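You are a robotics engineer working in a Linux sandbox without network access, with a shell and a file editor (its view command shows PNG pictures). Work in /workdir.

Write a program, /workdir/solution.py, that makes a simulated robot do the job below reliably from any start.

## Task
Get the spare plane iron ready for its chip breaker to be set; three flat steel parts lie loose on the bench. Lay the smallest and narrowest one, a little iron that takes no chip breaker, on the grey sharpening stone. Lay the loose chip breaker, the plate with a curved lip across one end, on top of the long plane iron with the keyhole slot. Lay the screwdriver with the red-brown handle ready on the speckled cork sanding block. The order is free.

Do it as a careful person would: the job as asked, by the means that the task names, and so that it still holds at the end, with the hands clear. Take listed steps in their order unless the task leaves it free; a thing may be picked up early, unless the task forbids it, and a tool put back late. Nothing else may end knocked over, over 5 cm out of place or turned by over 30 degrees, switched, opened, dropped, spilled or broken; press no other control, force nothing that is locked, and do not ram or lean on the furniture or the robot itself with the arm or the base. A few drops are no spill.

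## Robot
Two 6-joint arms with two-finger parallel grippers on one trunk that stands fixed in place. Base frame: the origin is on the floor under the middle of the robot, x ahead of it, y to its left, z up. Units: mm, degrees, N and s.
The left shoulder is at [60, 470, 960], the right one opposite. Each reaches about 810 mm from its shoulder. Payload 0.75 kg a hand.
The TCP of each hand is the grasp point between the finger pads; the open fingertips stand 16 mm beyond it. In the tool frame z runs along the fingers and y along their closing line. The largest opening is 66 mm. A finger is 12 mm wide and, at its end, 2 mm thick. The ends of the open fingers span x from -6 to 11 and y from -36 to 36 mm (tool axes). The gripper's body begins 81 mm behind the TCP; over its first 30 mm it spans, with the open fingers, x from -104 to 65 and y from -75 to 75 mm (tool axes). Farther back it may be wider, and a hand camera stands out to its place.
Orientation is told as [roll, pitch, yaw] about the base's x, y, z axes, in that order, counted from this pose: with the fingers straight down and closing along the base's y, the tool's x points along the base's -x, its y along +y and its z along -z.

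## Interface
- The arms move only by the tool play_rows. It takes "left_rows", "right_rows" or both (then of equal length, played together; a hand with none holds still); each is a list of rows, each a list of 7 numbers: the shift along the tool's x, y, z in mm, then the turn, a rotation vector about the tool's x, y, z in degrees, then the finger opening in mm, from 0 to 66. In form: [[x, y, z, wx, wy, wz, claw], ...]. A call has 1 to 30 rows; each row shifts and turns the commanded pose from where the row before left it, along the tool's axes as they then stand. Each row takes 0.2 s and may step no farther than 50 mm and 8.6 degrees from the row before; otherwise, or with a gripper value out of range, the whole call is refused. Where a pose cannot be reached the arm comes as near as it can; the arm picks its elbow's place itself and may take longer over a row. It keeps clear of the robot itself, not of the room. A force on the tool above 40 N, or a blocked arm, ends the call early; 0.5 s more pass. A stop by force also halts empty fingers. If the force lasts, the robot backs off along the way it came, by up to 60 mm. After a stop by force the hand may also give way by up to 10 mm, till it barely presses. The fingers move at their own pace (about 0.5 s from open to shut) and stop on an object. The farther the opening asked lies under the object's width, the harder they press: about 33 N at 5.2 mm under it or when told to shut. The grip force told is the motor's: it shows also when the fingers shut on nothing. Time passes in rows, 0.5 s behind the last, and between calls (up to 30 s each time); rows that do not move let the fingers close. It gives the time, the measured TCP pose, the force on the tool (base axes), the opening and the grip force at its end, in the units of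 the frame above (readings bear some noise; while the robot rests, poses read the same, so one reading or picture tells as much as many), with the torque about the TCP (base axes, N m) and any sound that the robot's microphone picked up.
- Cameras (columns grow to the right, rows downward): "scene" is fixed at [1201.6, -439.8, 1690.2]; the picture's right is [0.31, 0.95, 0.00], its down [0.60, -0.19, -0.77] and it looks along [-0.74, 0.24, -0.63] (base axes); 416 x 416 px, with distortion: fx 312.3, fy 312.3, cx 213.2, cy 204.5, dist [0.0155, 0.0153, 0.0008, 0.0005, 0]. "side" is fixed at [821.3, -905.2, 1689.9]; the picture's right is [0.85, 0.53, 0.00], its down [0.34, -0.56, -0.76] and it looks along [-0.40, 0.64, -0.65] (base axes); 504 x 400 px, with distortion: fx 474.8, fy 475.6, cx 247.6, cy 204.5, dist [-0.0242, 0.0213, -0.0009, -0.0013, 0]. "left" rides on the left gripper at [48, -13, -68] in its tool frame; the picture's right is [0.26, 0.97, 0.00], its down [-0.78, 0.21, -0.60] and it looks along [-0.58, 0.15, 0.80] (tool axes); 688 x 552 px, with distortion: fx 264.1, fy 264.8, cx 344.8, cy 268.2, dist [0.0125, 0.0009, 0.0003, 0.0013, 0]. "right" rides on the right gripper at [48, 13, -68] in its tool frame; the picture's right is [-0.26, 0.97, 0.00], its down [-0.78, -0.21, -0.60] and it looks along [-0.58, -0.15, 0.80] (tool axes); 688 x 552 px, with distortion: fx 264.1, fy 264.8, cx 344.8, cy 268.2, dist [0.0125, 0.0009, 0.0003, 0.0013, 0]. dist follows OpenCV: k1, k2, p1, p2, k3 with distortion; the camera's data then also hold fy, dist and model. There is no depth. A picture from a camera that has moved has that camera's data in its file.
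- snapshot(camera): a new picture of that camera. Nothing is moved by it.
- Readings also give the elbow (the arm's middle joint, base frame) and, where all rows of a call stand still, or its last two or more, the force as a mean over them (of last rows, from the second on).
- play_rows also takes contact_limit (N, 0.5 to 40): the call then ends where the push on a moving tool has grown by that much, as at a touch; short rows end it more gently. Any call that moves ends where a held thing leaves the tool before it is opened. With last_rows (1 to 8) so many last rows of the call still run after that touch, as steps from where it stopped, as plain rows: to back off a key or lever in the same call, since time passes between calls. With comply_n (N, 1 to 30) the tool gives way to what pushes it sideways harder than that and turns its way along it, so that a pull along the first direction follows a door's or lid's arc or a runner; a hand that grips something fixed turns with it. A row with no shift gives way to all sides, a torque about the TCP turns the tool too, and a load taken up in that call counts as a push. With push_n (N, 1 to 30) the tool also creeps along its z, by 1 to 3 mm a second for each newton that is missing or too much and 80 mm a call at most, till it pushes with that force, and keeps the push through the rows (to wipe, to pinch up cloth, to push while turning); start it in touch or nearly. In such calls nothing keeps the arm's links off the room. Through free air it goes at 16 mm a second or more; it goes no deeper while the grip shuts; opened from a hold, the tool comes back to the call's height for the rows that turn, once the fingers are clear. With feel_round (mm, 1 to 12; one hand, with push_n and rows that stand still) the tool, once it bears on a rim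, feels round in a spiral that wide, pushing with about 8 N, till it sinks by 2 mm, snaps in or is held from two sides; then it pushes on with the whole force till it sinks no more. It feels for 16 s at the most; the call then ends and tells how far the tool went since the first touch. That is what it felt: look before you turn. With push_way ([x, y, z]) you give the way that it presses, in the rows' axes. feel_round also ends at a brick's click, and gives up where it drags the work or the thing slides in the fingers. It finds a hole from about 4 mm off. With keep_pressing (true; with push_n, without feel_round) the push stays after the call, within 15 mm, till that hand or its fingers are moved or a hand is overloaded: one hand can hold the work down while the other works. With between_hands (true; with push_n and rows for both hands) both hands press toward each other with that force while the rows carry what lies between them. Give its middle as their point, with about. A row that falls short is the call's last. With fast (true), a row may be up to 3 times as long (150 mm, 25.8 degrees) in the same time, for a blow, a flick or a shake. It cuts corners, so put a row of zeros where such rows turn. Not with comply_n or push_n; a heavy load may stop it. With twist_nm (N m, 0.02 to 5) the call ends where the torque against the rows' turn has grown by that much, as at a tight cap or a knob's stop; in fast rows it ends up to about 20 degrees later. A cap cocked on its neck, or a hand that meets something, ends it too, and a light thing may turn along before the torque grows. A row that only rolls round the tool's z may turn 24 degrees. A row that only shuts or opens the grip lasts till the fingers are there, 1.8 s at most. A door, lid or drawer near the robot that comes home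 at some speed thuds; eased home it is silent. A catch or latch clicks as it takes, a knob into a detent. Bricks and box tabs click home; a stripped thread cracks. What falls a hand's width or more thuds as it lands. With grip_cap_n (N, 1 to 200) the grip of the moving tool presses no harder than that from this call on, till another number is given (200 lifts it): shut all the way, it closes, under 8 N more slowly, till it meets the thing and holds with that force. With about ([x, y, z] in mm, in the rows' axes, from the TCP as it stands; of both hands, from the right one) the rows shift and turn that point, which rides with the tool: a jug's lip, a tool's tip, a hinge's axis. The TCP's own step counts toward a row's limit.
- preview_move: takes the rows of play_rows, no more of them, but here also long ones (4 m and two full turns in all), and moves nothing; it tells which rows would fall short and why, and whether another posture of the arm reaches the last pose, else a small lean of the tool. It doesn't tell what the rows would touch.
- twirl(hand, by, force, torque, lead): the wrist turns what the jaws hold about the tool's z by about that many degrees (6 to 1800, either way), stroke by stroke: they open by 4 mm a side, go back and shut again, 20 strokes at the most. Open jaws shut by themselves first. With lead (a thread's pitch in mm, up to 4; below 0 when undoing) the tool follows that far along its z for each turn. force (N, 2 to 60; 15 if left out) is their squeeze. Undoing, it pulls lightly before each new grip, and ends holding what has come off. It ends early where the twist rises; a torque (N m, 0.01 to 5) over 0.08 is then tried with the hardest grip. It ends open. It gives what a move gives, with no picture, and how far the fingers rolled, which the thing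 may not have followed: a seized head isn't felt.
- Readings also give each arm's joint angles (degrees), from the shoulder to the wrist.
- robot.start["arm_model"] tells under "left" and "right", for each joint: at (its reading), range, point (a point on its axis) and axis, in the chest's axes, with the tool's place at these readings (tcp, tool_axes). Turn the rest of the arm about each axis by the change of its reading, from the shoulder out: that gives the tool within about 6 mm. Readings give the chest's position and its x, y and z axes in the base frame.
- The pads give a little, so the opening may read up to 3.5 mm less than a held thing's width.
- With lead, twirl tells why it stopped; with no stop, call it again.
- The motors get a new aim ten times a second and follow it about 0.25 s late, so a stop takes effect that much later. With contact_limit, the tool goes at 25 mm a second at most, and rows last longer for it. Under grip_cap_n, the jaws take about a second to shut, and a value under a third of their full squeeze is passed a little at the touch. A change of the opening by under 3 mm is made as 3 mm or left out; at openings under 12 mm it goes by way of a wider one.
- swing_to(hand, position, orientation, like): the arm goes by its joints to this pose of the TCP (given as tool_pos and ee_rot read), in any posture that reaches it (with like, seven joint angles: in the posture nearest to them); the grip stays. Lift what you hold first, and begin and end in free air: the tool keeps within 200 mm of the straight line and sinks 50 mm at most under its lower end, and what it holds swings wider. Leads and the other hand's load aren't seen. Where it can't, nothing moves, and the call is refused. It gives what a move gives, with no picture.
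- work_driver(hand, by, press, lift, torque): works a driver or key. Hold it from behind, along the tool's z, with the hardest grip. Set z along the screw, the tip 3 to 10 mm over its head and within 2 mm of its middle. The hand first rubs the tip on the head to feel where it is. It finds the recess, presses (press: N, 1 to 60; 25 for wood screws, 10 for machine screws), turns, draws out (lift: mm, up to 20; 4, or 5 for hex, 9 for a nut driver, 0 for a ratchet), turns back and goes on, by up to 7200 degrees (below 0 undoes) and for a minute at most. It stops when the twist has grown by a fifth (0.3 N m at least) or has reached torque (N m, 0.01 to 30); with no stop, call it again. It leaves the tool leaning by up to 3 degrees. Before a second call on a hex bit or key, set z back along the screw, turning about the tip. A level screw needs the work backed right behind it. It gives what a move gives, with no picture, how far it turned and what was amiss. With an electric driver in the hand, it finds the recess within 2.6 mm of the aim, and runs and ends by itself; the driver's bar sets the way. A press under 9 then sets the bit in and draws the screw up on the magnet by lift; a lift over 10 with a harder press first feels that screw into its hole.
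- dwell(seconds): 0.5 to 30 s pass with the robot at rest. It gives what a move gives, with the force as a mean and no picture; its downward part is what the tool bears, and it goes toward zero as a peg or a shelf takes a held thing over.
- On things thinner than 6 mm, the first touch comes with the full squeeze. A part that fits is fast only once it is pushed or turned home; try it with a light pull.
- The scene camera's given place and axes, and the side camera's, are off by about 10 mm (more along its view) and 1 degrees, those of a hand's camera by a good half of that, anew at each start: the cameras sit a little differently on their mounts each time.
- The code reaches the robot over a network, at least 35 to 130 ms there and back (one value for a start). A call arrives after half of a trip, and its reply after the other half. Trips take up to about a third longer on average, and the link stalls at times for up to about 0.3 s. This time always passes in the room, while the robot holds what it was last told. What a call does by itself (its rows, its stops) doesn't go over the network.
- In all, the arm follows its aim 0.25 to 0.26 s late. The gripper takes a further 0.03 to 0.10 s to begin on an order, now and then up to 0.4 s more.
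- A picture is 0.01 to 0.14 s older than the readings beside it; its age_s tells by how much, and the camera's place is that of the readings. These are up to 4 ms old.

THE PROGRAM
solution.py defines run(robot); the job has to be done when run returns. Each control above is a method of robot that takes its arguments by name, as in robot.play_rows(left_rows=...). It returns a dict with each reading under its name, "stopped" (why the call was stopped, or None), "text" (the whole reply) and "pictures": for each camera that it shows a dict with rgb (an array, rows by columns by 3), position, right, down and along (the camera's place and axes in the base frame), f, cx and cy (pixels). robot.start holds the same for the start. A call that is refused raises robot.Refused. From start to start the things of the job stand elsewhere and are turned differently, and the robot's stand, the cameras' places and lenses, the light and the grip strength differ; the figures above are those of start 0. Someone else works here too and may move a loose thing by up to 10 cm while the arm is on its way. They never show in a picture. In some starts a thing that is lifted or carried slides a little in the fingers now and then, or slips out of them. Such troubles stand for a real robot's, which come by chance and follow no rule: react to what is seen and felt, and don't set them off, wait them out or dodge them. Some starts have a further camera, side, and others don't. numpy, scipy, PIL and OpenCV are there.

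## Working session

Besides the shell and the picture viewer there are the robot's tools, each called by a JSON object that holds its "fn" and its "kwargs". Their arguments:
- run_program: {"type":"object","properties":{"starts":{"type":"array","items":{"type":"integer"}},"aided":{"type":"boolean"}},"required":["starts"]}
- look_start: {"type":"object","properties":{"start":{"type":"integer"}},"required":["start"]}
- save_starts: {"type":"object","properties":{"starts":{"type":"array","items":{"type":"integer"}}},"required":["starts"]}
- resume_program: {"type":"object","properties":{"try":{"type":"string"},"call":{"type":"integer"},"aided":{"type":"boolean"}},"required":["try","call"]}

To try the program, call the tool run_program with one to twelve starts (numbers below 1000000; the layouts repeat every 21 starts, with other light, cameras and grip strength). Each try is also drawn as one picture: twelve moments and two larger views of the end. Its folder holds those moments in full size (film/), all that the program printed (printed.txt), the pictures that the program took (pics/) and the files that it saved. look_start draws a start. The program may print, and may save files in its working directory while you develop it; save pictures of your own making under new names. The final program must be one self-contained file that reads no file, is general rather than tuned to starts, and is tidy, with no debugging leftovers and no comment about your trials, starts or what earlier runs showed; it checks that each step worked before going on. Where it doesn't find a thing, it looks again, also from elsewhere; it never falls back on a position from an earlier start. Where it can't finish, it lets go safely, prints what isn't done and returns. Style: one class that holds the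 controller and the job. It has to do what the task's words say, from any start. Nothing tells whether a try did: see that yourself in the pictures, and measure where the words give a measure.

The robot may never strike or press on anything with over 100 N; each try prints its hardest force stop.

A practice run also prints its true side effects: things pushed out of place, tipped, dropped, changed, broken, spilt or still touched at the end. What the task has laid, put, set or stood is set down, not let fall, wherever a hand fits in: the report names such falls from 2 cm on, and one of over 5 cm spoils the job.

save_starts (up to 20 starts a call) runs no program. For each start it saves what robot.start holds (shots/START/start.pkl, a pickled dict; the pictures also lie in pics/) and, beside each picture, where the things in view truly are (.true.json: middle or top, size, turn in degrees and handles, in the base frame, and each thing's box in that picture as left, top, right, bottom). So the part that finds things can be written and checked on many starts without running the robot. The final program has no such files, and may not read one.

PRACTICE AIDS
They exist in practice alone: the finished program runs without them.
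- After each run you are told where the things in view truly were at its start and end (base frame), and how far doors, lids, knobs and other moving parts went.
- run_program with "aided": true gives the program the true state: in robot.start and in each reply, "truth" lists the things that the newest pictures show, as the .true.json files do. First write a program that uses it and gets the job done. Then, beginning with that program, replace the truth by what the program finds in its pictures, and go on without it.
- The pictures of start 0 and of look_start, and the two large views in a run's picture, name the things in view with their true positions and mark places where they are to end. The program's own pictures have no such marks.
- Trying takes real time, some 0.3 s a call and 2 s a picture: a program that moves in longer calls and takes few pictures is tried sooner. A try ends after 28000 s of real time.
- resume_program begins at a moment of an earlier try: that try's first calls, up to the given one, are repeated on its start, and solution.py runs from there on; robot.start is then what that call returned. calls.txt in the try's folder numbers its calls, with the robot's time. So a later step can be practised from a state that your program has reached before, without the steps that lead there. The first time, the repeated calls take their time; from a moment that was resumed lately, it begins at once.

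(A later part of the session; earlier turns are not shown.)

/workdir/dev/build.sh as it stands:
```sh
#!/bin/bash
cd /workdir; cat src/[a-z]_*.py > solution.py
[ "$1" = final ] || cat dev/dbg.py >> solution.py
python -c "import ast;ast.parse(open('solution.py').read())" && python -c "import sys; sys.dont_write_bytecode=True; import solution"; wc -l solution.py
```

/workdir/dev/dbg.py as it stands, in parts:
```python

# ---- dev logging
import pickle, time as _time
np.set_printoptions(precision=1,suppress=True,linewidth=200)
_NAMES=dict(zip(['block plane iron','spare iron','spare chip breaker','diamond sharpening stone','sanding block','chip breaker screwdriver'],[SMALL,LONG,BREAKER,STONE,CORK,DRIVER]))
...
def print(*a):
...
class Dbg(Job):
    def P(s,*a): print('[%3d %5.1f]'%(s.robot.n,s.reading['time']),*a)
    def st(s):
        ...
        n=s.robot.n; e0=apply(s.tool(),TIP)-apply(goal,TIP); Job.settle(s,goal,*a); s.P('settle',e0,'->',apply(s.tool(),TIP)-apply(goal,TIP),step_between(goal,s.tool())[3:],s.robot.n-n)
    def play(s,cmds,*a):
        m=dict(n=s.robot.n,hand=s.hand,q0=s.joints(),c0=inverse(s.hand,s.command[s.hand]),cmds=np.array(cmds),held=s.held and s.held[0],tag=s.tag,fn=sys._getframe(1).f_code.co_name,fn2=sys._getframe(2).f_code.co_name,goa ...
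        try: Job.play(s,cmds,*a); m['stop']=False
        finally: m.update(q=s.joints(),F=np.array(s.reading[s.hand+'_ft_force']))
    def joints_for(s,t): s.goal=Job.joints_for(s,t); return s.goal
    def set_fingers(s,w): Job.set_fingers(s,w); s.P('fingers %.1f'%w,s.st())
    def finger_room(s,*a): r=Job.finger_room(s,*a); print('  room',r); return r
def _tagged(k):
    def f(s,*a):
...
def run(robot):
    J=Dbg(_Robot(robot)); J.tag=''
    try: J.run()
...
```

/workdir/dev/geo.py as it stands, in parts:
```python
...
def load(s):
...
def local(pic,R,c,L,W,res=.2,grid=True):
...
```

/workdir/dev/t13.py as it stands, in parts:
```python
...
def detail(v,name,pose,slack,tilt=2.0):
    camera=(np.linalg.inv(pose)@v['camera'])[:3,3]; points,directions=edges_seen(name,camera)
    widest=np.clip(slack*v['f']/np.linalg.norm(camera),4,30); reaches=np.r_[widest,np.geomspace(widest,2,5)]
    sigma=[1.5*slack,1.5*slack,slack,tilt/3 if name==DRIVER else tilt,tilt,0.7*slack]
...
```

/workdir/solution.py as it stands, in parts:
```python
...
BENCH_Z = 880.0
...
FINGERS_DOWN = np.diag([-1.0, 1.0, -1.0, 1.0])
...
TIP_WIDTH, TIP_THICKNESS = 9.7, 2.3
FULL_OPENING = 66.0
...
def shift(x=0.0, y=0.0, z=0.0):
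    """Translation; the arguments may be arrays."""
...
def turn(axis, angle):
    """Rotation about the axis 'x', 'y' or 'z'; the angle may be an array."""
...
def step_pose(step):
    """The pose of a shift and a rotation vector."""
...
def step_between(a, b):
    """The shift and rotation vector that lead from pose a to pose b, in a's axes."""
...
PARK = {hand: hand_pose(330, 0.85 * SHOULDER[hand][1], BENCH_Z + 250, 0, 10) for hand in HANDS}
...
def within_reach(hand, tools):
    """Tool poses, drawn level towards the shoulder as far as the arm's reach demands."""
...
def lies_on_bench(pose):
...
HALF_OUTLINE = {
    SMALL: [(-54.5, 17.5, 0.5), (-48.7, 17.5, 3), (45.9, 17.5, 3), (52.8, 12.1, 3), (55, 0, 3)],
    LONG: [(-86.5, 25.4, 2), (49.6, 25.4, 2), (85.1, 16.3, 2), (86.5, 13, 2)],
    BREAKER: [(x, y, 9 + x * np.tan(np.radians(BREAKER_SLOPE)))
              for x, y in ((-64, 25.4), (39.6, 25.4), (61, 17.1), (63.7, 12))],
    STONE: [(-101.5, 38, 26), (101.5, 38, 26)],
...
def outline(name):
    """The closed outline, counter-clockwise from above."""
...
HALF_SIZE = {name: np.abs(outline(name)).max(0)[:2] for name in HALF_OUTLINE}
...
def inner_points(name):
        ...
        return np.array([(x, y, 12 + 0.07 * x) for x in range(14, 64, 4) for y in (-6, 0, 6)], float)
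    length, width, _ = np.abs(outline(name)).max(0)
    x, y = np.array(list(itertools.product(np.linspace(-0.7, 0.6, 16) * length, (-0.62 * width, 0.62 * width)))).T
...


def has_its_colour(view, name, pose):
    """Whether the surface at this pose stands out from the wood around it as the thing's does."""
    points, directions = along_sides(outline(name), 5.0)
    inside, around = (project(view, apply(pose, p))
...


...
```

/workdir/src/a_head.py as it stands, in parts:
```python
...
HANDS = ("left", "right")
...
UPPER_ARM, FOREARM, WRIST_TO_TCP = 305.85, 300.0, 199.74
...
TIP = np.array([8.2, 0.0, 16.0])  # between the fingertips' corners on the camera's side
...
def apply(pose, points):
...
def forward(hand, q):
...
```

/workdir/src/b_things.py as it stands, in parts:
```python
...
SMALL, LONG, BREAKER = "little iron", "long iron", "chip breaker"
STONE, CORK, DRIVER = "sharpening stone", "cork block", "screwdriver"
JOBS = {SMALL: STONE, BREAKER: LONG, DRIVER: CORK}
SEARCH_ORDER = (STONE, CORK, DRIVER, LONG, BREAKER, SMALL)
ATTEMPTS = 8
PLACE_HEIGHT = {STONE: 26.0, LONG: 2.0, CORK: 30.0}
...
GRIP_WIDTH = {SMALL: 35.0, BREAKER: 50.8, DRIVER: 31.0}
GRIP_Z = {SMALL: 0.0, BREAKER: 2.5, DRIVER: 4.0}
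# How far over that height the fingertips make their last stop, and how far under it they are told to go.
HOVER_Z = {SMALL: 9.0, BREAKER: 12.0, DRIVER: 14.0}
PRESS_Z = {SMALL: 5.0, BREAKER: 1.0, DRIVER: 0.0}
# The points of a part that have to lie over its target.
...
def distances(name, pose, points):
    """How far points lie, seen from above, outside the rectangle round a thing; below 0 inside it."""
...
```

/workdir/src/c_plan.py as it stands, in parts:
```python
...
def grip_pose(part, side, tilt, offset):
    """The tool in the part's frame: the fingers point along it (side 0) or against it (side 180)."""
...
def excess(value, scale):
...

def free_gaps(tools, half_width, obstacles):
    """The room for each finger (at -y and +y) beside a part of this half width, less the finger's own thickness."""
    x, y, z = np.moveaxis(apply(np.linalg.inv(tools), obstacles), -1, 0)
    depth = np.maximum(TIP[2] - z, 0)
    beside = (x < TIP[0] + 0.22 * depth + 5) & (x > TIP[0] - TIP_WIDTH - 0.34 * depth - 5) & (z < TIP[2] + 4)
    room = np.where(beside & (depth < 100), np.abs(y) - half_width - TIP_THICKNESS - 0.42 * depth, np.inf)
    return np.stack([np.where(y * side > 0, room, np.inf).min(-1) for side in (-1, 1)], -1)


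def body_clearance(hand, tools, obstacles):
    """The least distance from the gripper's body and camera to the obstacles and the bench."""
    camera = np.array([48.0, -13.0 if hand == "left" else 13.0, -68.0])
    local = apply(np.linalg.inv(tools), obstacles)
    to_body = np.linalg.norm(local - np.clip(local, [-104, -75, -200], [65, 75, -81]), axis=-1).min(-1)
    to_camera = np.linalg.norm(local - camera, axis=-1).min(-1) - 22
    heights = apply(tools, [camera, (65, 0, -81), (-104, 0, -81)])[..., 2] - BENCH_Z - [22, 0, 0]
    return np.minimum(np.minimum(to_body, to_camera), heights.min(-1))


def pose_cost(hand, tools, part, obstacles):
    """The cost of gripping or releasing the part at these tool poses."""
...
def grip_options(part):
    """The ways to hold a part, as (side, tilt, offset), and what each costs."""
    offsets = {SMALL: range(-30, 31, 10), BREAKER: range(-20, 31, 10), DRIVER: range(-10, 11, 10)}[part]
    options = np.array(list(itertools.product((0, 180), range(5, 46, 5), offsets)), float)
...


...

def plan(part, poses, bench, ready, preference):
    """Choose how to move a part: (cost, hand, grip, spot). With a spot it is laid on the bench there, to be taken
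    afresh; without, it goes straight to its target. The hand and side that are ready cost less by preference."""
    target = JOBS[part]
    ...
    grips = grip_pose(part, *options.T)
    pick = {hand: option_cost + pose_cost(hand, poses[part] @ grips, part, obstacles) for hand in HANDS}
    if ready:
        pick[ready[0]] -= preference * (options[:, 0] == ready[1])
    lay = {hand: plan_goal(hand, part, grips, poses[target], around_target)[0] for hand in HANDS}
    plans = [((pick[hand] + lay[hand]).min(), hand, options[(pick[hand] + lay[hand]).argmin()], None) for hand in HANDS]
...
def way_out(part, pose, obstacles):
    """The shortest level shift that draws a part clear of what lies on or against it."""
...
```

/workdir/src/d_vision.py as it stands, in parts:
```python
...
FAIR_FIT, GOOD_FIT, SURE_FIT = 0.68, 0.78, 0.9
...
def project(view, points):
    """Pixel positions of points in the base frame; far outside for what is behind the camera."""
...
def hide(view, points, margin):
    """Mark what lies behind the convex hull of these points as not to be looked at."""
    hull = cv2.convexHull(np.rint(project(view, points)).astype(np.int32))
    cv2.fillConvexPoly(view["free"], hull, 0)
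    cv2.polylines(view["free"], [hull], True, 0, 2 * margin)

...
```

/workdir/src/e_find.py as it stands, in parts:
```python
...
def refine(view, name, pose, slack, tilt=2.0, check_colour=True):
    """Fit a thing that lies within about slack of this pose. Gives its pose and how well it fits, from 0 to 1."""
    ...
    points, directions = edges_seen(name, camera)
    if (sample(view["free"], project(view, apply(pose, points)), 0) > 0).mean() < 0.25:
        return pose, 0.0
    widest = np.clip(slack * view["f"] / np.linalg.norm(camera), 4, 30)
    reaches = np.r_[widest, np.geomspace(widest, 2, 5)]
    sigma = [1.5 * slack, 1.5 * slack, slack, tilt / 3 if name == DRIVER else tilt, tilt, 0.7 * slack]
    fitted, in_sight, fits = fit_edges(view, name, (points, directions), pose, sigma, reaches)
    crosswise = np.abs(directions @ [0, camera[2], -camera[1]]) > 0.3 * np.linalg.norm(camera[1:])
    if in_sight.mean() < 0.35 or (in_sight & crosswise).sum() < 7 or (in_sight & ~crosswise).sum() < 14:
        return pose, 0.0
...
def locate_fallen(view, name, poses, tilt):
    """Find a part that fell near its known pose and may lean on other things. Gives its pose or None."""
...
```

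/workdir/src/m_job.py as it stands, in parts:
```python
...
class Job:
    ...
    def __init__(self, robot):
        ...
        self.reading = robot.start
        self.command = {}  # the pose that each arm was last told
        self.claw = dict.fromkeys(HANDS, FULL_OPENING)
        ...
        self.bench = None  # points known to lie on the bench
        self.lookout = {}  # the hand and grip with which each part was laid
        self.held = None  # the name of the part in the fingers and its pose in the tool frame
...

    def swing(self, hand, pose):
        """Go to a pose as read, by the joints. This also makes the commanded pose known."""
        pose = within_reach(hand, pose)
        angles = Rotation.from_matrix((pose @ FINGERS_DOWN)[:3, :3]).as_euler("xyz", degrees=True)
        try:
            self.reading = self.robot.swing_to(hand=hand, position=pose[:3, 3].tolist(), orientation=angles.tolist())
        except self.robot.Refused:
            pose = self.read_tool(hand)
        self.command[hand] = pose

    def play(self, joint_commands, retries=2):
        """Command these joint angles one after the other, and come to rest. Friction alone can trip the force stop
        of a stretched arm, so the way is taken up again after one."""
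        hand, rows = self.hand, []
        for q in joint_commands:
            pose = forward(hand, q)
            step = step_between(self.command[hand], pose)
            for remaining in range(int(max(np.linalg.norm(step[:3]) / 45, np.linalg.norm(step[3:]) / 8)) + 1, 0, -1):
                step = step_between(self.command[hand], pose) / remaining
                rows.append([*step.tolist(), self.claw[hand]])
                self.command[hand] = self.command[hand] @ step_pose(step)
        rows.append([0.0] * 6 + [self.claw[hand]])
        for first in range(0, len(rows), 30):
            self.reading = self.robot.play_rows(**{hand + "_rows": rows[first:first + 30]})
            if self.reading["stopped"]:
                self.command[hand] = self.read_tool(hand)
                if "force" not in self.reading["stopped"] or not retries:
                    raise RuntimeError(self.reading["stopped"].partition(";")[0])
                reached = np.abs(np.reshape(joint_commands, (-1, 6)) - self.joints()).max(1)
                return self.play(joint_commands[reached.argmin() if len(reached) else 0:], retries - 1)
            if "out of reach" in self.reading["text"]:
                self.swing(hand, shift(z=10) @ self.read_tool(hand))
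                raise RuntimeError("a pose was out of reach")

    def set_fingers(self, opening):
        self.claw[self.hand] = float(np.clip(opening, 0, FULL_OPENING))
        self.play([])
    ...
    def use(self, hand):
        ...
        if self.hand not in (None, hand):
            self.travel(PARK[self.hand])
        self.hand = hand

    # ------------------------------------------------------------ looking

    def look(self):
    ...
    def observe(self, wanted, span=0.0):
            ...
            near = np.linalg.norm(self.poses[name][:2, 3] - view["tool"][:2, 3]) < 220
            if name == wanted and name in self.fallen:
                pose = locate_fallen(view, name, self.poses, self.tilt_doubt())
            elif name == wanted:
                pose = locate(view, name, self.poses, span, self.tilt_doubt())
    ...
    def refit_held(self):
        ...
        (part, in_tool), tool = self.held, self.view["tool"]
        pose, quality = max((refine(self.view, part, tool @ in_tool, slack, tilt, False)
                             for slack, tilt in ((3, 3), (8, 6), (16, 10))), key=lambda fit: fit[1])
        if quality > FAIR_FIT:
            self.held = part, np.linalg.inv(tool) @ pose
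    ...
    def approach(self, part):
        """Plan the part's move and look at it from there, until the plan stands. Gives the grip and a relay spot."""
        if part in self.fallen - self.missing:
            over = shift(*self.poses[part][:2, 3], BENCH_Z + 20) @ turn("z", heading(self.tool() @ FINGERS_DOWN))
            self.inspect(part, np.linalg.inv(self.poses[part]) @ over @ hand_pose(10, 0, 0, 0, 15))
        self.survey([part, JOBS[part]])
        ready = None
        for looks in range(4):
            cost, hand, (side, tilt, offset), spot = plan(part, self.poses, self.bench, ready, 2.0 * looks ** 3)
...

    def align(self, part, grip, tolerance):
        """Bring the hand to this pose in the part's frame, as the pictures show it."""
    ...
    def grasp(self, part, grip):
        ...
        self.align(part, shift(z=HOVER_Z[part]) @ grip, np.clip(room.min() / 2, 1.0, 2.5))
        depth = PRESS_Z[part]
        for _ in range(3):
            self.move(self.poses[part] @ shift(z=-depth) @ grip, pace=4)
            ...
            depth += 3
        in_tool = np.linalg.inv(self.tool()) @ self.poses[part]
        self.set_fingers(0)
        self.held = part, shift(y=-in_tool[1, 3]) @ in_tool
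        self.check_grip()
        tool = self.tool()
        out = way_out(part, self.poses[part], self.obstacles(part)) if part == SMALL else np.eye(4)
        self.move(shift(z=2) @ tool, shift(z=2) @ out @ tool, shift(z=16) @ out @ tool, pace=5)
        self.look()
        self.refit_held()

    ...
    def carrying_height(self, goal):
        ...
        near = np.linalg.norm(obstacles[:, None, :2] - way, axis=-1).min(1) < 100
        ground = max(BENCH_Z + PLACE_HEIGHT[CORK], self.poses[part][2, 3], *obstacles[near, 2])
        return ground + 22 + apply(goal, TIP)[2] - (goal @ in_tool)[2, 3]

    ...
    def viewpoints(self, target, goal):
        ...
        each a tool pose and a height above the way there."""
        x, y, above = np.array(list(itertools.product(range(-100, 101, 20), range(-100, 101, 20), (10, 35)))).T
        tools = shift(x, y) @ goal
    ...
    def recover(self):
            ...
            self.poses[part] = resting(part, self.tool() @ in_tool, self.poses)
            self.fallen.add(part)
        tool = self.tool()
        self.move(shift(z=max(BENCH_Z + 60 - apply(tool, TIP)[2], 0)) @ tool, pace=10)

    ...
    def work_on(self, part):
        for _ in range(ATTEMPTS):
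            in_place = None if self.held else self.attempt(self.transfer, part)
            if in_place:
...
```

View /workdir/tmp/m1.png

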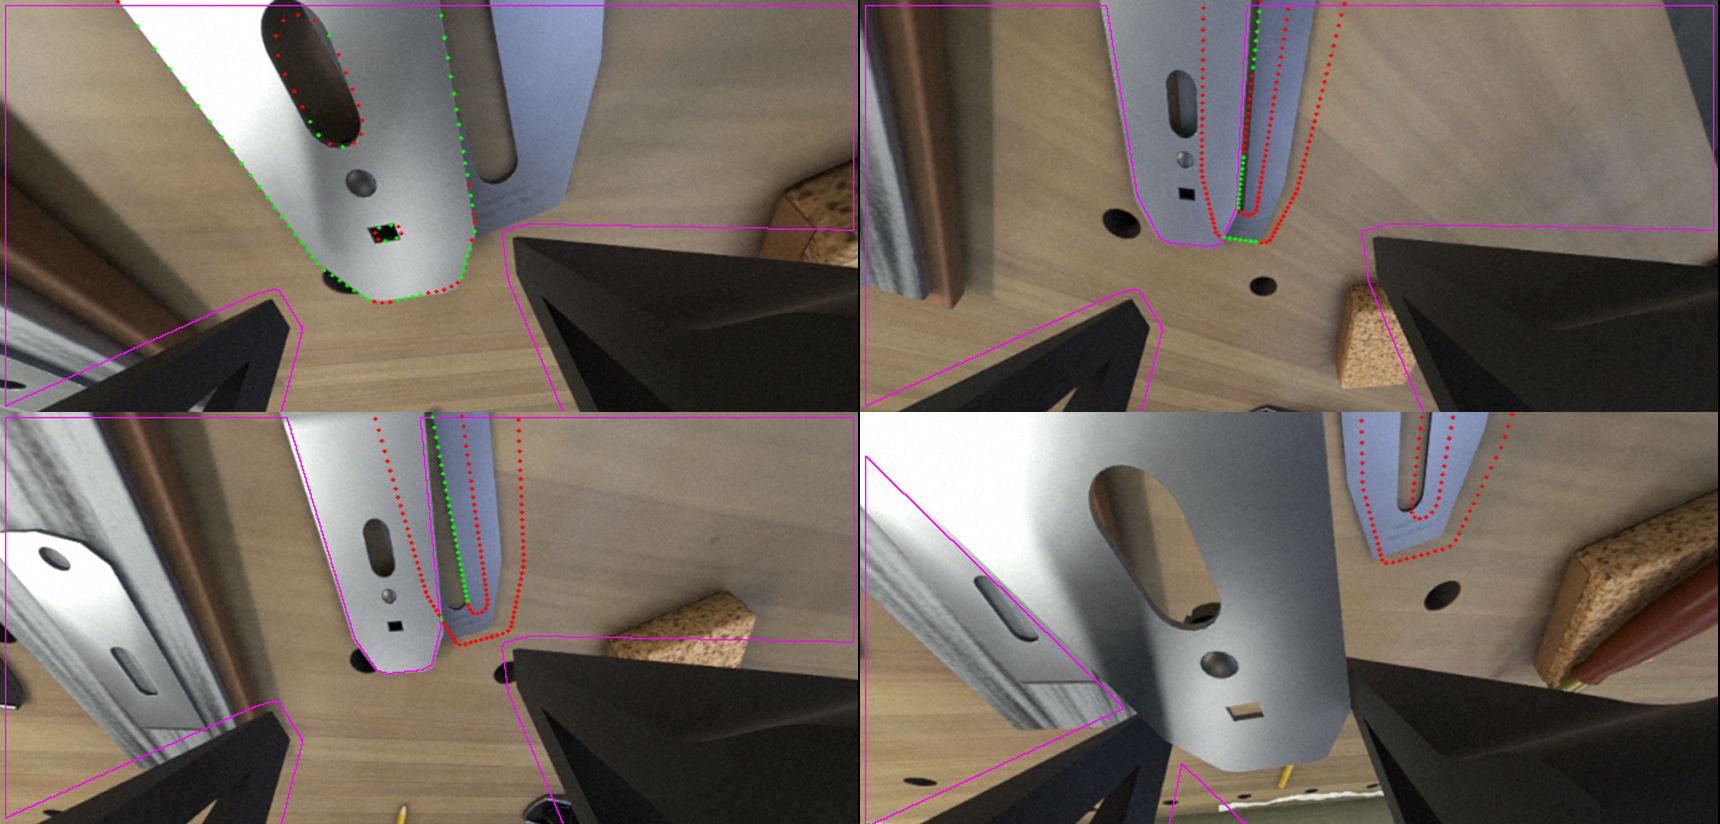

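```bash
cd /workdir/dev; cat t11.py; cat > t14.py <<'E'
from lib import *
import sys
rows=[]
for f in sorted(glob.glob('/workdir/runs/01[%s]_start*/log.pkl'%sys.argv[1])):
    for m in pickle.load(open(f,'rb'))['moves']:
        if m['stop'] or m['fn']!='move' or len(m['cmds'])==0: continue
        if m['fn2'] in('grasp','set_down','let_go') and m['fn2']!='x':
            # skip contact moves
            if apply(forward(m['hand'],m['goal'][-1]),TIP)[2]<895 : continue
        G=m['goal']; d=G[-1]-G[max(len(G)-4,0)]; q=m['q']; lead=m['cmds'][-1]-q
        lever=(UPPER_ARM*np.sin(np.radians(q[1]))+FOREARM*np.sin(np.radians(q[1]+q[2])))/500
        rows.append((f.split('/')[3],m['hand'],lever,d,q-m['q0'],lead,q-G[-1],m['held']))
for j in range(6):
    for sg in (-1,1):
        R=[r for r in rows if sg*r[3][j]>0.6 and sg*r[4][j]>0.5]
        L=np.array([r[2] for r in R]); y=np.array([r[5][j] for r in R])
        print(j,sg,len(R),' '.join('%.2f-%.2f: %.2f±%.2f'%(a,b,np.median(y[(L>=a)&(L<b)]),y[(L>=a)&(L<b)].std()) for a,b in((0.4,.8),(.8,.95),(.95,1.05),(1.05,1.2)) if ((L>=a)&(L<b)).sum()>2))
for sg in(-1,1):
  print('shoulder',sg,[(run[4:],h[0],round(float(np.median([r[6][1] for r in rows if r[0]==run and r[1]==h and sg*r[3][1]>0.6 and r[2]>.8] or [9])),2)) for run in sorted({r[0] for r in rows}) for h in HANDS])
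E
python t14.py 1
```

```text
from sv import *
R=[]
for f in sorted(glob.glob('/workdir/runs/%s*/log.pkl'%sys.argv[1])):
    for m in pickle.load(open(f,'rb'))['moves']:
        if m['fn']!='move' or m['stop'] or len(m['cmds'])<1: continue
        h=m['hand']; q=m['q']; c=m['cmds'][-1]; G=m['goal']; g=G[-1]; T=forward(h,q); w=T[:3,3]-WRIST_TO_TCP*T[:3,2]-SHOULDER[h]
        if m['fn2'] in('grasp','set_down') and apply(T,TIP)[2]<(892 if m['fn2']=='grasp' else 915): continue
        last=G[-1]-G[max(-3,-len(G))]
        R.append(dict(run=f.split('/')[3],h=h,fn=m['fn2'],q=q,lead=c-q,last=last,step=G[-1]-G[-2],r=np.hypot(*w[:2]),e=apply(T,TIP)-apply(forward(h,g),TIP),F=np.linalg.norm(m['F']),held=m['held']))
import collections
for fn in sorted({r['fn'] for r in R}):
    e=np.array([r['e'] for r in R if r['fn']==fn]); print(fn,len(e),'z mean %.1f sd %.1f min %.1f max %.1f'%(e[:,2].mean(),e[:,2].std(),e[:,2].min(),e[:,2].max()),'xy rms %.1f'%np.sqrt((e[:,:2]**2).sum(1).mean()))
for j in range(6):
  for sg in(-1,1):
    S=[r for r in R if r['last'][j]*sg>0.4 and r['step'][j]*sg>0.05]
    A=np.array([[1,(r['r']-500)/100,min(abs(r['step'][j]),3),r['held'] is not None] for r in S],float); y=np.array([r['lead'][j] for r in S]); x=np.linalg.lstsq(A,y,rcond=None)[0]; res=y-A@x
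    g=collections.defaultdict(list); [g[r['run'],r['h']].append(e) for r,e in zip(S,res)]
    print(j,sg,len(S),'mean %.2f sd %.2f'%(y.mean(),y.std()),'fit',x,'res %.2f within-hand %.2f'%(res.std(),np.sqrt(np.mean(np.concatenate([(np.array(v)-np.mean(v))**2 for v in g.values()])))))
for lo in range(15,100,10):
    F=[r['F'] for r in R if lo<=r['q'][2]<lo+10]
    if F: print('elbow',lo,len(F),np.percentile(F,[50,90,100]))
0 -1 134 0.40-0.80: -0.06±0.52 0.80-0.95: -0.14±0.11 0.95-1.05: -0.16±0.14 1.05-1.20: -0.13±0.17
0 1 152 0.40-0.80: 0.07±0.39 0.80-0.95: 0.17±0.16 0.95-1.05: 0.20±0.09 1.05-1.20: 0.11±0.13
1 -1 174 0.40-0.80: -1.25±0.62 0.80-0.95: -2.51±0.41 0.95-1.05: -2.27±0.87 1.05-1.20: -1.91±0.88
1 1 187 0.40-0.80: -0.07±0.40 0.80-0.95: -0.27±0.36 0.95-1.05: -0.12±0.68 1.05-1.20: -0.23±0.81
2 -1 221 0.40-0.80: -0.93±0.32 0.80-0.95: -0.83±0.61 0.95-1.05: -0.48±0.57 1.05-1.20: -0.65±0.68
2 1 166 0.40-0.80: 0.14±0.34 0.80-0.95: -0.08±0.24 0.95-1.05: 0.12±0.40 1.05-1.20: 0.11±0.47
3 -1 127 0.40-0.80: -0.00±0.36 0.80-0.95: -0.17±0.32 0.95-1.05: -0.21±0.27 1.05-1.20: -0.12±0.34
3 1 138 0.40-0.80: 0.08±0.42 0.80-0.95: 0.01±0.30 0.95-1.05: 0.14±0.38 1.05-1.20: 0.13±0.29
4 -1 183 0.40-0.80: -0.26±0.25 0.80-0.95: -0.23±0.27 0.95-1.05: -0.31±0.33 1.05-1.20: -0.19±0.31
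4 1 229 0.40-0.80: 0.21±0.38 0.80-0.95: 0.21±0.42 0.95-1.05: 0.09±0.37 1.05-1.20: 0.15±0.41
5 -1 198 0.40-0.80: -0.12±0.54 0.80-0.95: -0.09±0.29 0.95-1.05: -0.21±0.26 1.05-1.20: -0.10±0.25
5 1 165 0.40-0.80: 0.15±0.46 0.80-0.95: 0.13±0.30 0.95-1.05: 0.17±0.23 1.05-1.20: 0.14±0.31
shoulder -1 [('start10', 'l', -0.94), ('start10', 'r', -0.05), ('start11', 'l', 0.15), ('start11', 'r', 0.52), ('start13', 'l', 0.24), ('start13', 'r', 0.06), ('start14', 'l', 0.4), ('start14', 'r', 0.17), ('start3', 'l', 1.6), ('start3', 'r', -1.0), ('start4', 'l', 0.35), ('start4', 'r', 0.25), ('start6', 'l', 0.38), ('start6', 'r', 0.14), ('start7', 'l', 0.25), ('start7', 'r', 0.13)]
shoulder 1 [('start10', 'l', -0.91), ('start10', 'r', -0.05), ('start11', 'l', -0.12), ('start11', 'r', 0.18), ('start13', 'l', -0.02), ('start13', 'r', 0.11), ('start14', 'l', 0.05), ('start14', 'r', -0.04), ('start3', 'l', 1.4), ('start3', 'r', -1.09), ('start4', 'l', -0.01), ('start4', 'r', 0.05), ('start6', 'l', 0.03), ('start6', 'r', -0.06), ('start7', 'l', -0.15), ('start7', 'r', -0.04)]
```

```bash
cd /workdir; python - <<'E'
def sub(f,a,b,n=1):
    s=open(f).read(); assert s.count(a)>=1,(f,a); open(f,'w').write(s.replace(a,b) if n==0 else s.replace(a,b,n))
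def between(f,a,b,new):
    s=open(f).read(); i=s.index(a); j=s.index(b,i); open(f,'w').write(s[:i]+new+s[j:])
M='src/m_job.py'; V='src/d_vision.py'; F='src/e_find.py'; P='src/c_plan.py'; T='src/b_things.py'
# --- vision
sub(V,'''    hull = cv2.convexHull(np.rint(project(view, points)).astype(np.int32))
''','''    local = apply(np.linalg.inv(view["camera"]), points)
    local[:, 2] = np.maximum(local[:, 2], 0.2 * np.linalg.norm(local, axis=1))
    hull = cv2.convexHull(np.rint(project(view, apply(view["camera"], local))).astype(np.int32))
''')
sub(F,'''.mean() < 0.25:
        return pose, 0.0
    widest = np.clip(slack * view["f"] / np.linalg.norm(camera), 4, 30)
    reaches = np.r_[widest, np.geomspace(widest, 2, 5)]
''','''.mean() < 0.15:
        return pose, 0.0
    scale = view["f"] / np.linalg.norm(camera)
    widest = np.clip(slack * scale, 4, 30)
    reaches = np.r_[widest, np.geomspace(widest, np.clip(1.1 * scale, 2, 3.5), 5)]
''')
sub(F,'if in_sight.mean() < 0.35 or (in_sight & crosswise).sum() < 7 or (in_sight & ~crosswise).sum() < 14:','if in_sight.mean() < (0.2 if name == LONG else 0.33) or min((in_sight & crosswise).sum() / 7, (in_sight & ~crosswise).sum() / 14) < 1:')
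# --- command after stops
between(M,'    def swing(','    def set_fingers','''    def swing(self, hand, pose):
        """Go to a pose as read, by the joints. This also makes the commanded pose known."""
        pose = within_reach(hand, pose)
        angles = Rotation.from_matrix((pose @ FINGERS_DOWN)[:3, :3]).as_euler("xyz", degrees=True)
        try:
            self.reading = self.robot.swing_to(hand=hand, position=pose[:3, 3].tolist(), orientation=angles.tolist(),
                                               like=list(self.reading[hand + "_joint angles"]))
        except self.robot.Refused:
            pose = self.read_tool(hand)
        self.command[hand] = pose

    def play(self, joint_commands, retries=2):
        """Command these joint angles one after the other, and come to rest. Friction alone can trip the force stop
        of a stretched arm, so the way is taken up again after one."""
        hand, rows = self.hand, []
        for q in joint_commands:
            pose = forward(hand, q)
            step = step_between(self.command[hand], pose)
            for remaining in range(int(max(np.linalg.norm(step[:3]) / 45, np.linalg.norm(step[3:]) / 8)) + 1, 0, -1):
                step = step_between(self.command[hand], pose) / remaining
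                rows.append([*step.tolist(), self.claw[hand]])
                self.command[hand] = self.command[hand] @ step_pose(step)
        rows.append([0.0] * 6 + [self.claw[hand]])
        for first in range(0, len(rows), 30):
            self.reading = self.robot.play_rows(**{hand + "_rows": rows[first:first + 30]})
            trouble = self.reading["stopped"] or "out of reach" in self.reading["text"] and "a pose was out of reach"
            if trouble:
                self.stopped_at = self.tool()
                self.command.clear()
                self.swing(hand, shift(z=20) @ self.read_tool(hand))
                if "force" not in trouble or not retries:
                    raise RuntimeError(trouble.partition(";")[0])
                reached = np.abs(np.reshape(joint_commands, (-1, 6)) - self.joints()).max(1)
                return self.play(joint_commands[reached.argmin() if len(reached) else 0:], retries - 1)

''')
sub(M,'                self.stopped_at = self.tool()\n','')
sub(M,'''            self.travel(PARK[self.hand])
        self.hand = hand
''','''            self.travel(PARK[self.hand])
        if hand and hand not in self.command:
            self.swing(hand, PARK[hand])
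        self.hand = hand
''')
sub(M,'self.command = {}  # the pose that each arm was last told','self.command = {}  # the pose that each arm was last told; a stop voids them')
# --- held part
between(M,'        pose, quality = max((refine(self.view, part, tool @ in_tool','        if quality > FAIR_FIT','''        pose, quality = None, 0.0
        for pitch, slack, tilt in ((0, 3, 3), (0, 8, 6), *itertools.product((12, -12, 24, -24, 36, -36), [6], [6])):
            guess = tool @ shift(*TIP) @ turn("y", pitch) @ shift(*-TIP) @ in_tool
            if quality < GOOD_FIT:
                pose, quality = max((pose, quality), refine(self.view, part, guess, slack, tilt, False),
                                    key=lambda fit: fit[1] + 0.05 * (fit[0] is pose))
''')
# --- fallen parts are searched for from above
between(M,'        if part in self.fallen - self.missing:','        self.survey([part, JOBS[part]])','')
sub(M,'''            if name == wanted and name in self.fallen:
                pose = locate_fallen(view, name, self.poses, self.tilt_doubt())
            elif name == wanted:''','''            if name == wanted:''')
sub(M,'''            self.fallen.add(part)
''','''            self.fallen.add(part)
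            self.missing.add(part)
''')
# --- planning
between(P,'def free_gaps','def body_clearance','''def free_gaps(tools, half_width, obstacles):
    """The room for each finger (at -y and +y) beside a part of this half width, less the finger's own thickness."""
    x, y, z = np.moveaxis(apply(np.linalg.inv(tools), obstacles), -1, 0)
    depth = np.maximum(TIP[2] - z, 0)
    beside = (x < TIP[0] + 0.22 * depth + 5) & (x > TIP[0] - TIP_WIDTH - 0.34 * depth - 5) & (z < TIP[2] + 6)
    room = np.where(beside & (depth < 100), np.abs(y) - half_width - TIP_THICKNESS - 0.42 * depth, np.inf)
    return np.stack([np.where(y * side > 0, room, np.inf).min(-1, initial=np.inf) for side in (-1, 1)], -1)


def low_and_high(part, pose, obstacles):
    """The obstacles around a part: those that a fingertip beside it may land on, and those that stand higher."""
    low = apply(np.linalg.inv(pose), obstacles)[:, 2] < 6.5
    return obstacles[low & (distances(part, pose, obstacles) > 0)], obstacles[~low]


''')
sub(P,"np.clip(local, [-104, -75, -200], [65, 75, -81]), axis=-1).min(-1)","np.clip(local, [-104, -75, -200], [65, 75, -81]), axis=-1).min(-1, initial=99)")
sub(P,"axis=-1).min(-1) - 22","axis=-1).min(-1, initial=99) - 22")
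sub(P,'''def plan(part, poses, bench, ready, preference):
    """Choose how to move a part: (cost, hand, grip, spot). With a spot it is laid on the bench there, to be taken
    afresh; without, it goes straight to its target. The hand and side that are ready cost less by preference."""''','''def plan(part, poses, bench, bias):
    """Choose how to move a part: (cost, hand, grip, spot). With a spot it is laid on the bench there, to be taken
    afresh; without, it goes straight to its target. bias lists a hand, a grip and what grips like it cost extra."""''')
between(P,'    pick = {hand: option_cost','    lay = {hand','''    low, high = low_and_high(part, poses[part], obstacles)
    landing = np.minimum(excess(11 - free_gaps(poses[part] @ grips, GRIP_WIDTH[part] / 2, low), 3), 14).sum(-1)
    pick = {hand: option_cost + pose_cost(hand, poses[part] @ grips, part, high) + landing * LANDING_RISK[part]
            for hand in HANDS}
    for hand, option, extra in bias:
        pick[hand] += extra * np.exp(-(((options - option) / (np.array([1, 40, 60]) if extra < 0 else [1, 12, 12])) ** 2).sum(1))
''')
sub(T,'GRIP_Z = {SMALL: 0.0, BREAKER: 2.5, DRIVER: 4.0}','GRIP_Z = {SMALL: 0.0, BREAKER: 0.0, DRIVER: 4.0}\nLANDING_RISK = {SMALL: 1.0, BREAKER: 0.15, DRIVER: 0.0}  # how much it matters that a fingertip lands on thin steel')
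sub(T,'HOVER_Z = {SMALL: 9.0, BREAKER: 12.0','HOVER_Z = {SMALL: 9.0, BREAKER: 15.0')
sub(T,'PRESS_Z = {SMALL: 5.0, BREAKER: 1.0','PRESS_Z = {SMALL: 5.0, BREAKER: 3.0')
sub(P,'SMALL: range(-30, 31, 10), BREAKER: range(-20, 31, 10)','SMALL: range(-30, 31, 10), BREAKER: range(-20, 21, 10)')
between(M,'        ready = None\n','    def align','''        ready = []
        for looks in range(1, 5):
            cost, hand, option, spot = plan(part, self.poses, self.bench, self.failed_grips + ready)
            if not np.isfinite(cost):
                break
            grip = grip_pose(part, *option)
            if ready and (hand, option[0]) == (ready[0][0], ready[0][1][0]):
                self.failed_grips.append((hand, option, 6.0))
                return grip, spot
            self.use(hand)
            self.inspect(part, grip)
            ready = [(hand, option, -2.0 * looks ** 3)]
        raise RuntimeError("no hand finds a way to move it")

    def finger_room(self, part, tool, *left_out):
        """How far each finger may stand off the part."""
        low, high = low_and_high(part, self.poses[part], self.obstacles(part, *left_out))
        gaps = free_gaps(tool, GRIP_WIDTH[part] / 2, np.vstack([low, high]) if part == SMALL else high)
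        return np.clip(gaps / 2, 1.5, min(10, (FULL_OPENING - GRIP_WIDTH[part]) / 2))

''')
between(M,'        depth = PRESS_Z[part]\n','        in_tool = np.linalg.inv(self.tool()) @ self.poses[part]','''        depth, slack = PRESS_Z[part], 2.8
        low = self.obstacles(part)
        if part == BREAKER and (free_gaps(self.poses[part] @ grip, GRIP_WIDTH[part] / 2, low) < room + 3).any():
            grip, depth, slack = shift(z=3.5) @ grip, 0.0, 1.5
        for _ in range(4):
            self.move(self.poses[part] @ shift(z=-depth) @ grip, pace=4)
            if not self.observe(part):
                raise RuntimeError("it has moved")
            error = apply(np.linalg.inv(self.poses[part]) @ self.tool(), TIP) - apply(grip, TIP)
            if abs(error[1]) > room.max() + 2 or abs(error[0]) > 20:
                raise RuntimeError("the fingers are not beside it")
            if error[2] < slack:
                break
            depth += min(error[2], 4)
        if error[2] > slack + 2:
            raise RuntimeError("the fingers don't get down beside it")
''')
sub(M,'''        self.check_grip()
        tool = self.tool()
        out = way_out(part, self.poses[part], self.obstacles(part)) if part == SMALL else np.eye(4)
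''','''        self.check_grip()
        self.failed_grips.clear()
        tool, out = self.tool(), np.eye(4)
        if part == SMALL and lies_on_bench(self.poses[part]):
            out = way_out(part, self.poses[part], self.obstacles(part))
''')
sub(M,"        self.lookout = {}","        self.failed_grips = []  # the grips tried since one last held\n        self.lookout = {}")
sub(M,'''        for _ in range(ATTEMPTS):
            in_place''','''        self.failed_grips.clear()
        for _ in range(ATTEMPTS):
            in_place''')
sub(M,"ground = max(BENCH_Z + PLACE_HEIGHT[CORK], self.poses[part][2, 3], *obstacles[near, 2])\n        return ground + 22","ground = max(BENCH_Z + PLACE_HEIGHT[CORK if part == DRIVER else STONE], self.poses[part][2, 3], *obstacles[near, 2])\n        return ground + 20")
sub(M,"(10, 35))","(5, 25))")
sub(T,"ATTEMPTS = 8","ATTEMPTS = 10")
# --- drop harness
D='dev/dbg.py'
sub(D,"    def play(s,cmds,*a):\n","""    def play(s,cmds,*a):
        fn=sys._getframe(2).f_code.co_name
        if DROPS and s.held and fn=='carry' and s.drops.get(s.held[0],0)<DROPS and len(cmds)>2 and s.rng.random()<len(cmds)/22:
            s.drops[s.held[0]]=s.drops.get(s.held[0],0)+1; k=s.rng.integers(2,len(cmds)+1); Job.play(s,cmds[:k]); w=s.opening()
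            s.P('DROP',s.held[0],s.st())
            for w in (w+7,0): s.claw[s.hand]=float(w); s.reading=s.robot.play_rows(**{s.hand+'_rows':[[0]*6+[float(w)]]})
            raise RuntimeError('DROP')
""")
sub(D,"J.tag=''","J.tag=''; J.drops={}; J.rng=np.random.default_rng(int(abs(robot.start['left_tool_pos'][0]*1000+robot.start['right_tool_pos'][1]*77)))")
sub(D,"# ---- dev logging\n","# ---- dev logging\nDROPS=0\n")
sub('dev/build.sh','[ "$1" = final ] || cat dev/dbg.py >> solution.py','[ "$1" = final ] || sed "s/^DROPS=0/DROPS=${1:-0}/" dev/dbg.py >> solution.py')
E
dev/build.sh 2; cd dev; sed -i 's/reaches=np.r_\[widest,np.geomspace(widest,2,5)\]/reaches=np.r_[widest,np.geomspace(widest,np.clip(1.1*v["f"]\/np.linalg.norm(camera),2,3.5),5)]/' t13.py; python t13.py; python -c "
import pickle;d=pickle.load(open('/workdir/shots/0/start.pkl','rb'));print([k for k in d])"
```

```text
1279 solution.py
142
chip breaker 18 sight 0.82 cross 28/38 len 39/52 [ 0.31  0.17 -0.53  0.52  0.11  0.52] col True
chip breaker 10 sight 0.82 cross 28/38 len 40/52 [ 0.26  0.23 -0.44  0.53  0.17  0.48] col True
chip breaker 5 sight 0.82 cross 28/38 len 39/52 [ 0.16  0.33 -0.26  0.55  0.26  0.45] col True
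115
long iron 18 sight 0.30 cross 8/9 len 63/63 [ -9.   -10.86   4.32   0.08   0.1    0.63] col True
long iron 10 sight 0.46 cross 7/13 len 30/97 [-4.47 -2.68 -1.92 -0.05  0.11  0.27] col True
long iron 5 sight 0.46 cross 7/13 len 18/97 [-4.44 -0.37 -1.47 -0.08  0.28 -2.08] col False
137
long iron 18 sight 0.34 cross 14/14 len 64/66 [ -9.   -10.64   2.52   0.06   0.29   0.6 ] col True
long iron 10 sight 0.43 cross 7/14 len 27/88 [-6.08  0.34 -2.3  -0.03  0.09  0.51] col False
long iron 5 sight 0.46 cross 0/14 len 28/95 [-1.18  0.31 -0.51  0.02  0.06  0.5 ] col True
340
long iron 18 sight 0.28 cross 14/14 len 52/52 [-2.4  -7.55 -3.67 -1.15  0.19  2.  ] col False
long iron 10 sight 0.28 cross 14/14 len 52/52 [-2.43 -7.53 -3.58 -1.16  0.23  1.97] col False
long iron 5 sight 0.25 cross 5/14 len 9/46 [-4.65  2.72 -1.27 -0.08  0.23  1.62] col False
['stopped', 'text', 'time', 'left_tool_pos', 'left_ee_rot', 'left_ft_force', 'left_ft_torque', 'left_gripper_width', 'left_gripper_force', 'left_joint angles', 'left_elbow', 'right_tool_pos', 'right_ee_rot', 'right_ft_force', 'right_ft_torque', 'right_gripper_width', 'right_gripper_force', 'right_joint angles', 'right_elbow', 'chest position', 'chest axes', 'pictures', 'arm_model']
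```

```bash
cd /workdir; cat > dev/ed.py <<'E'
def sub(f,a,b,n=1):
    s=open(f).read(); assert s.count(a)>=1,(f,a); open(f,'w').write(s.replace(a,b) if n==0 else s.replace(a,b,n))
def between(f,a,b,new):
    s=open(f).read(); i=s.index(a); j=s.index(b,i); open(f,'w').write(s[:i]+new+s[j:])
M,V,F,P,T,H=('/workdir/src/%s.py'%n for n in('m_job','d_vision','e_find','c_plan','b_things','a_head')); D='/workdir/dev/dbg.py'
E
python - <<'E'
import sys; sys.path.insert(0,'dev'); from ed import *
between(F,'    length, width, _ = np.abs(outline(name)).max(0)','\n\ndef has_its_colour','''    x = np.repeat(np.linspace(-0.8, 0.85, 22) * HALF_SIZE[name][0], 2)
    width, z = (np.interp(x, *np.array(HALF_OUTLINE[name]).T[[0, i]]) for i in (1, 2))
    return np.c_[x, 0.62 * width * np.resize([-1, 1], len(x)), z]
''')
E
dev/build.sh 2; cd dev; python t13.py | tail -3; grep -n "DROPS" ../solution.py | head -3
```

```text
1279 solution.py
long iron 18 sight 0.28 cross 14/14 len 52/52 [-2.4  -7.55 -3.67 -1.15  0.19  2.  ] col True
long iron 10 sight 0.28 cross 14/14 len 52/52 [-2.43 -7.53 -3.58 -1.16  0.23  1.97] col True
long iron 5 sight 0.25 cross 5/14 len 9/46 [-4.65  2.72 -1.27 -0.08  0.23  1.62] col True
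1215:DROPS=2
1256:        if DROPS and s.held and fn=='carry' and s.drops.get(s.held[0],0)<DROPS and len(cmds)>2 and s.rng.random()<len(cmds)/22:
```

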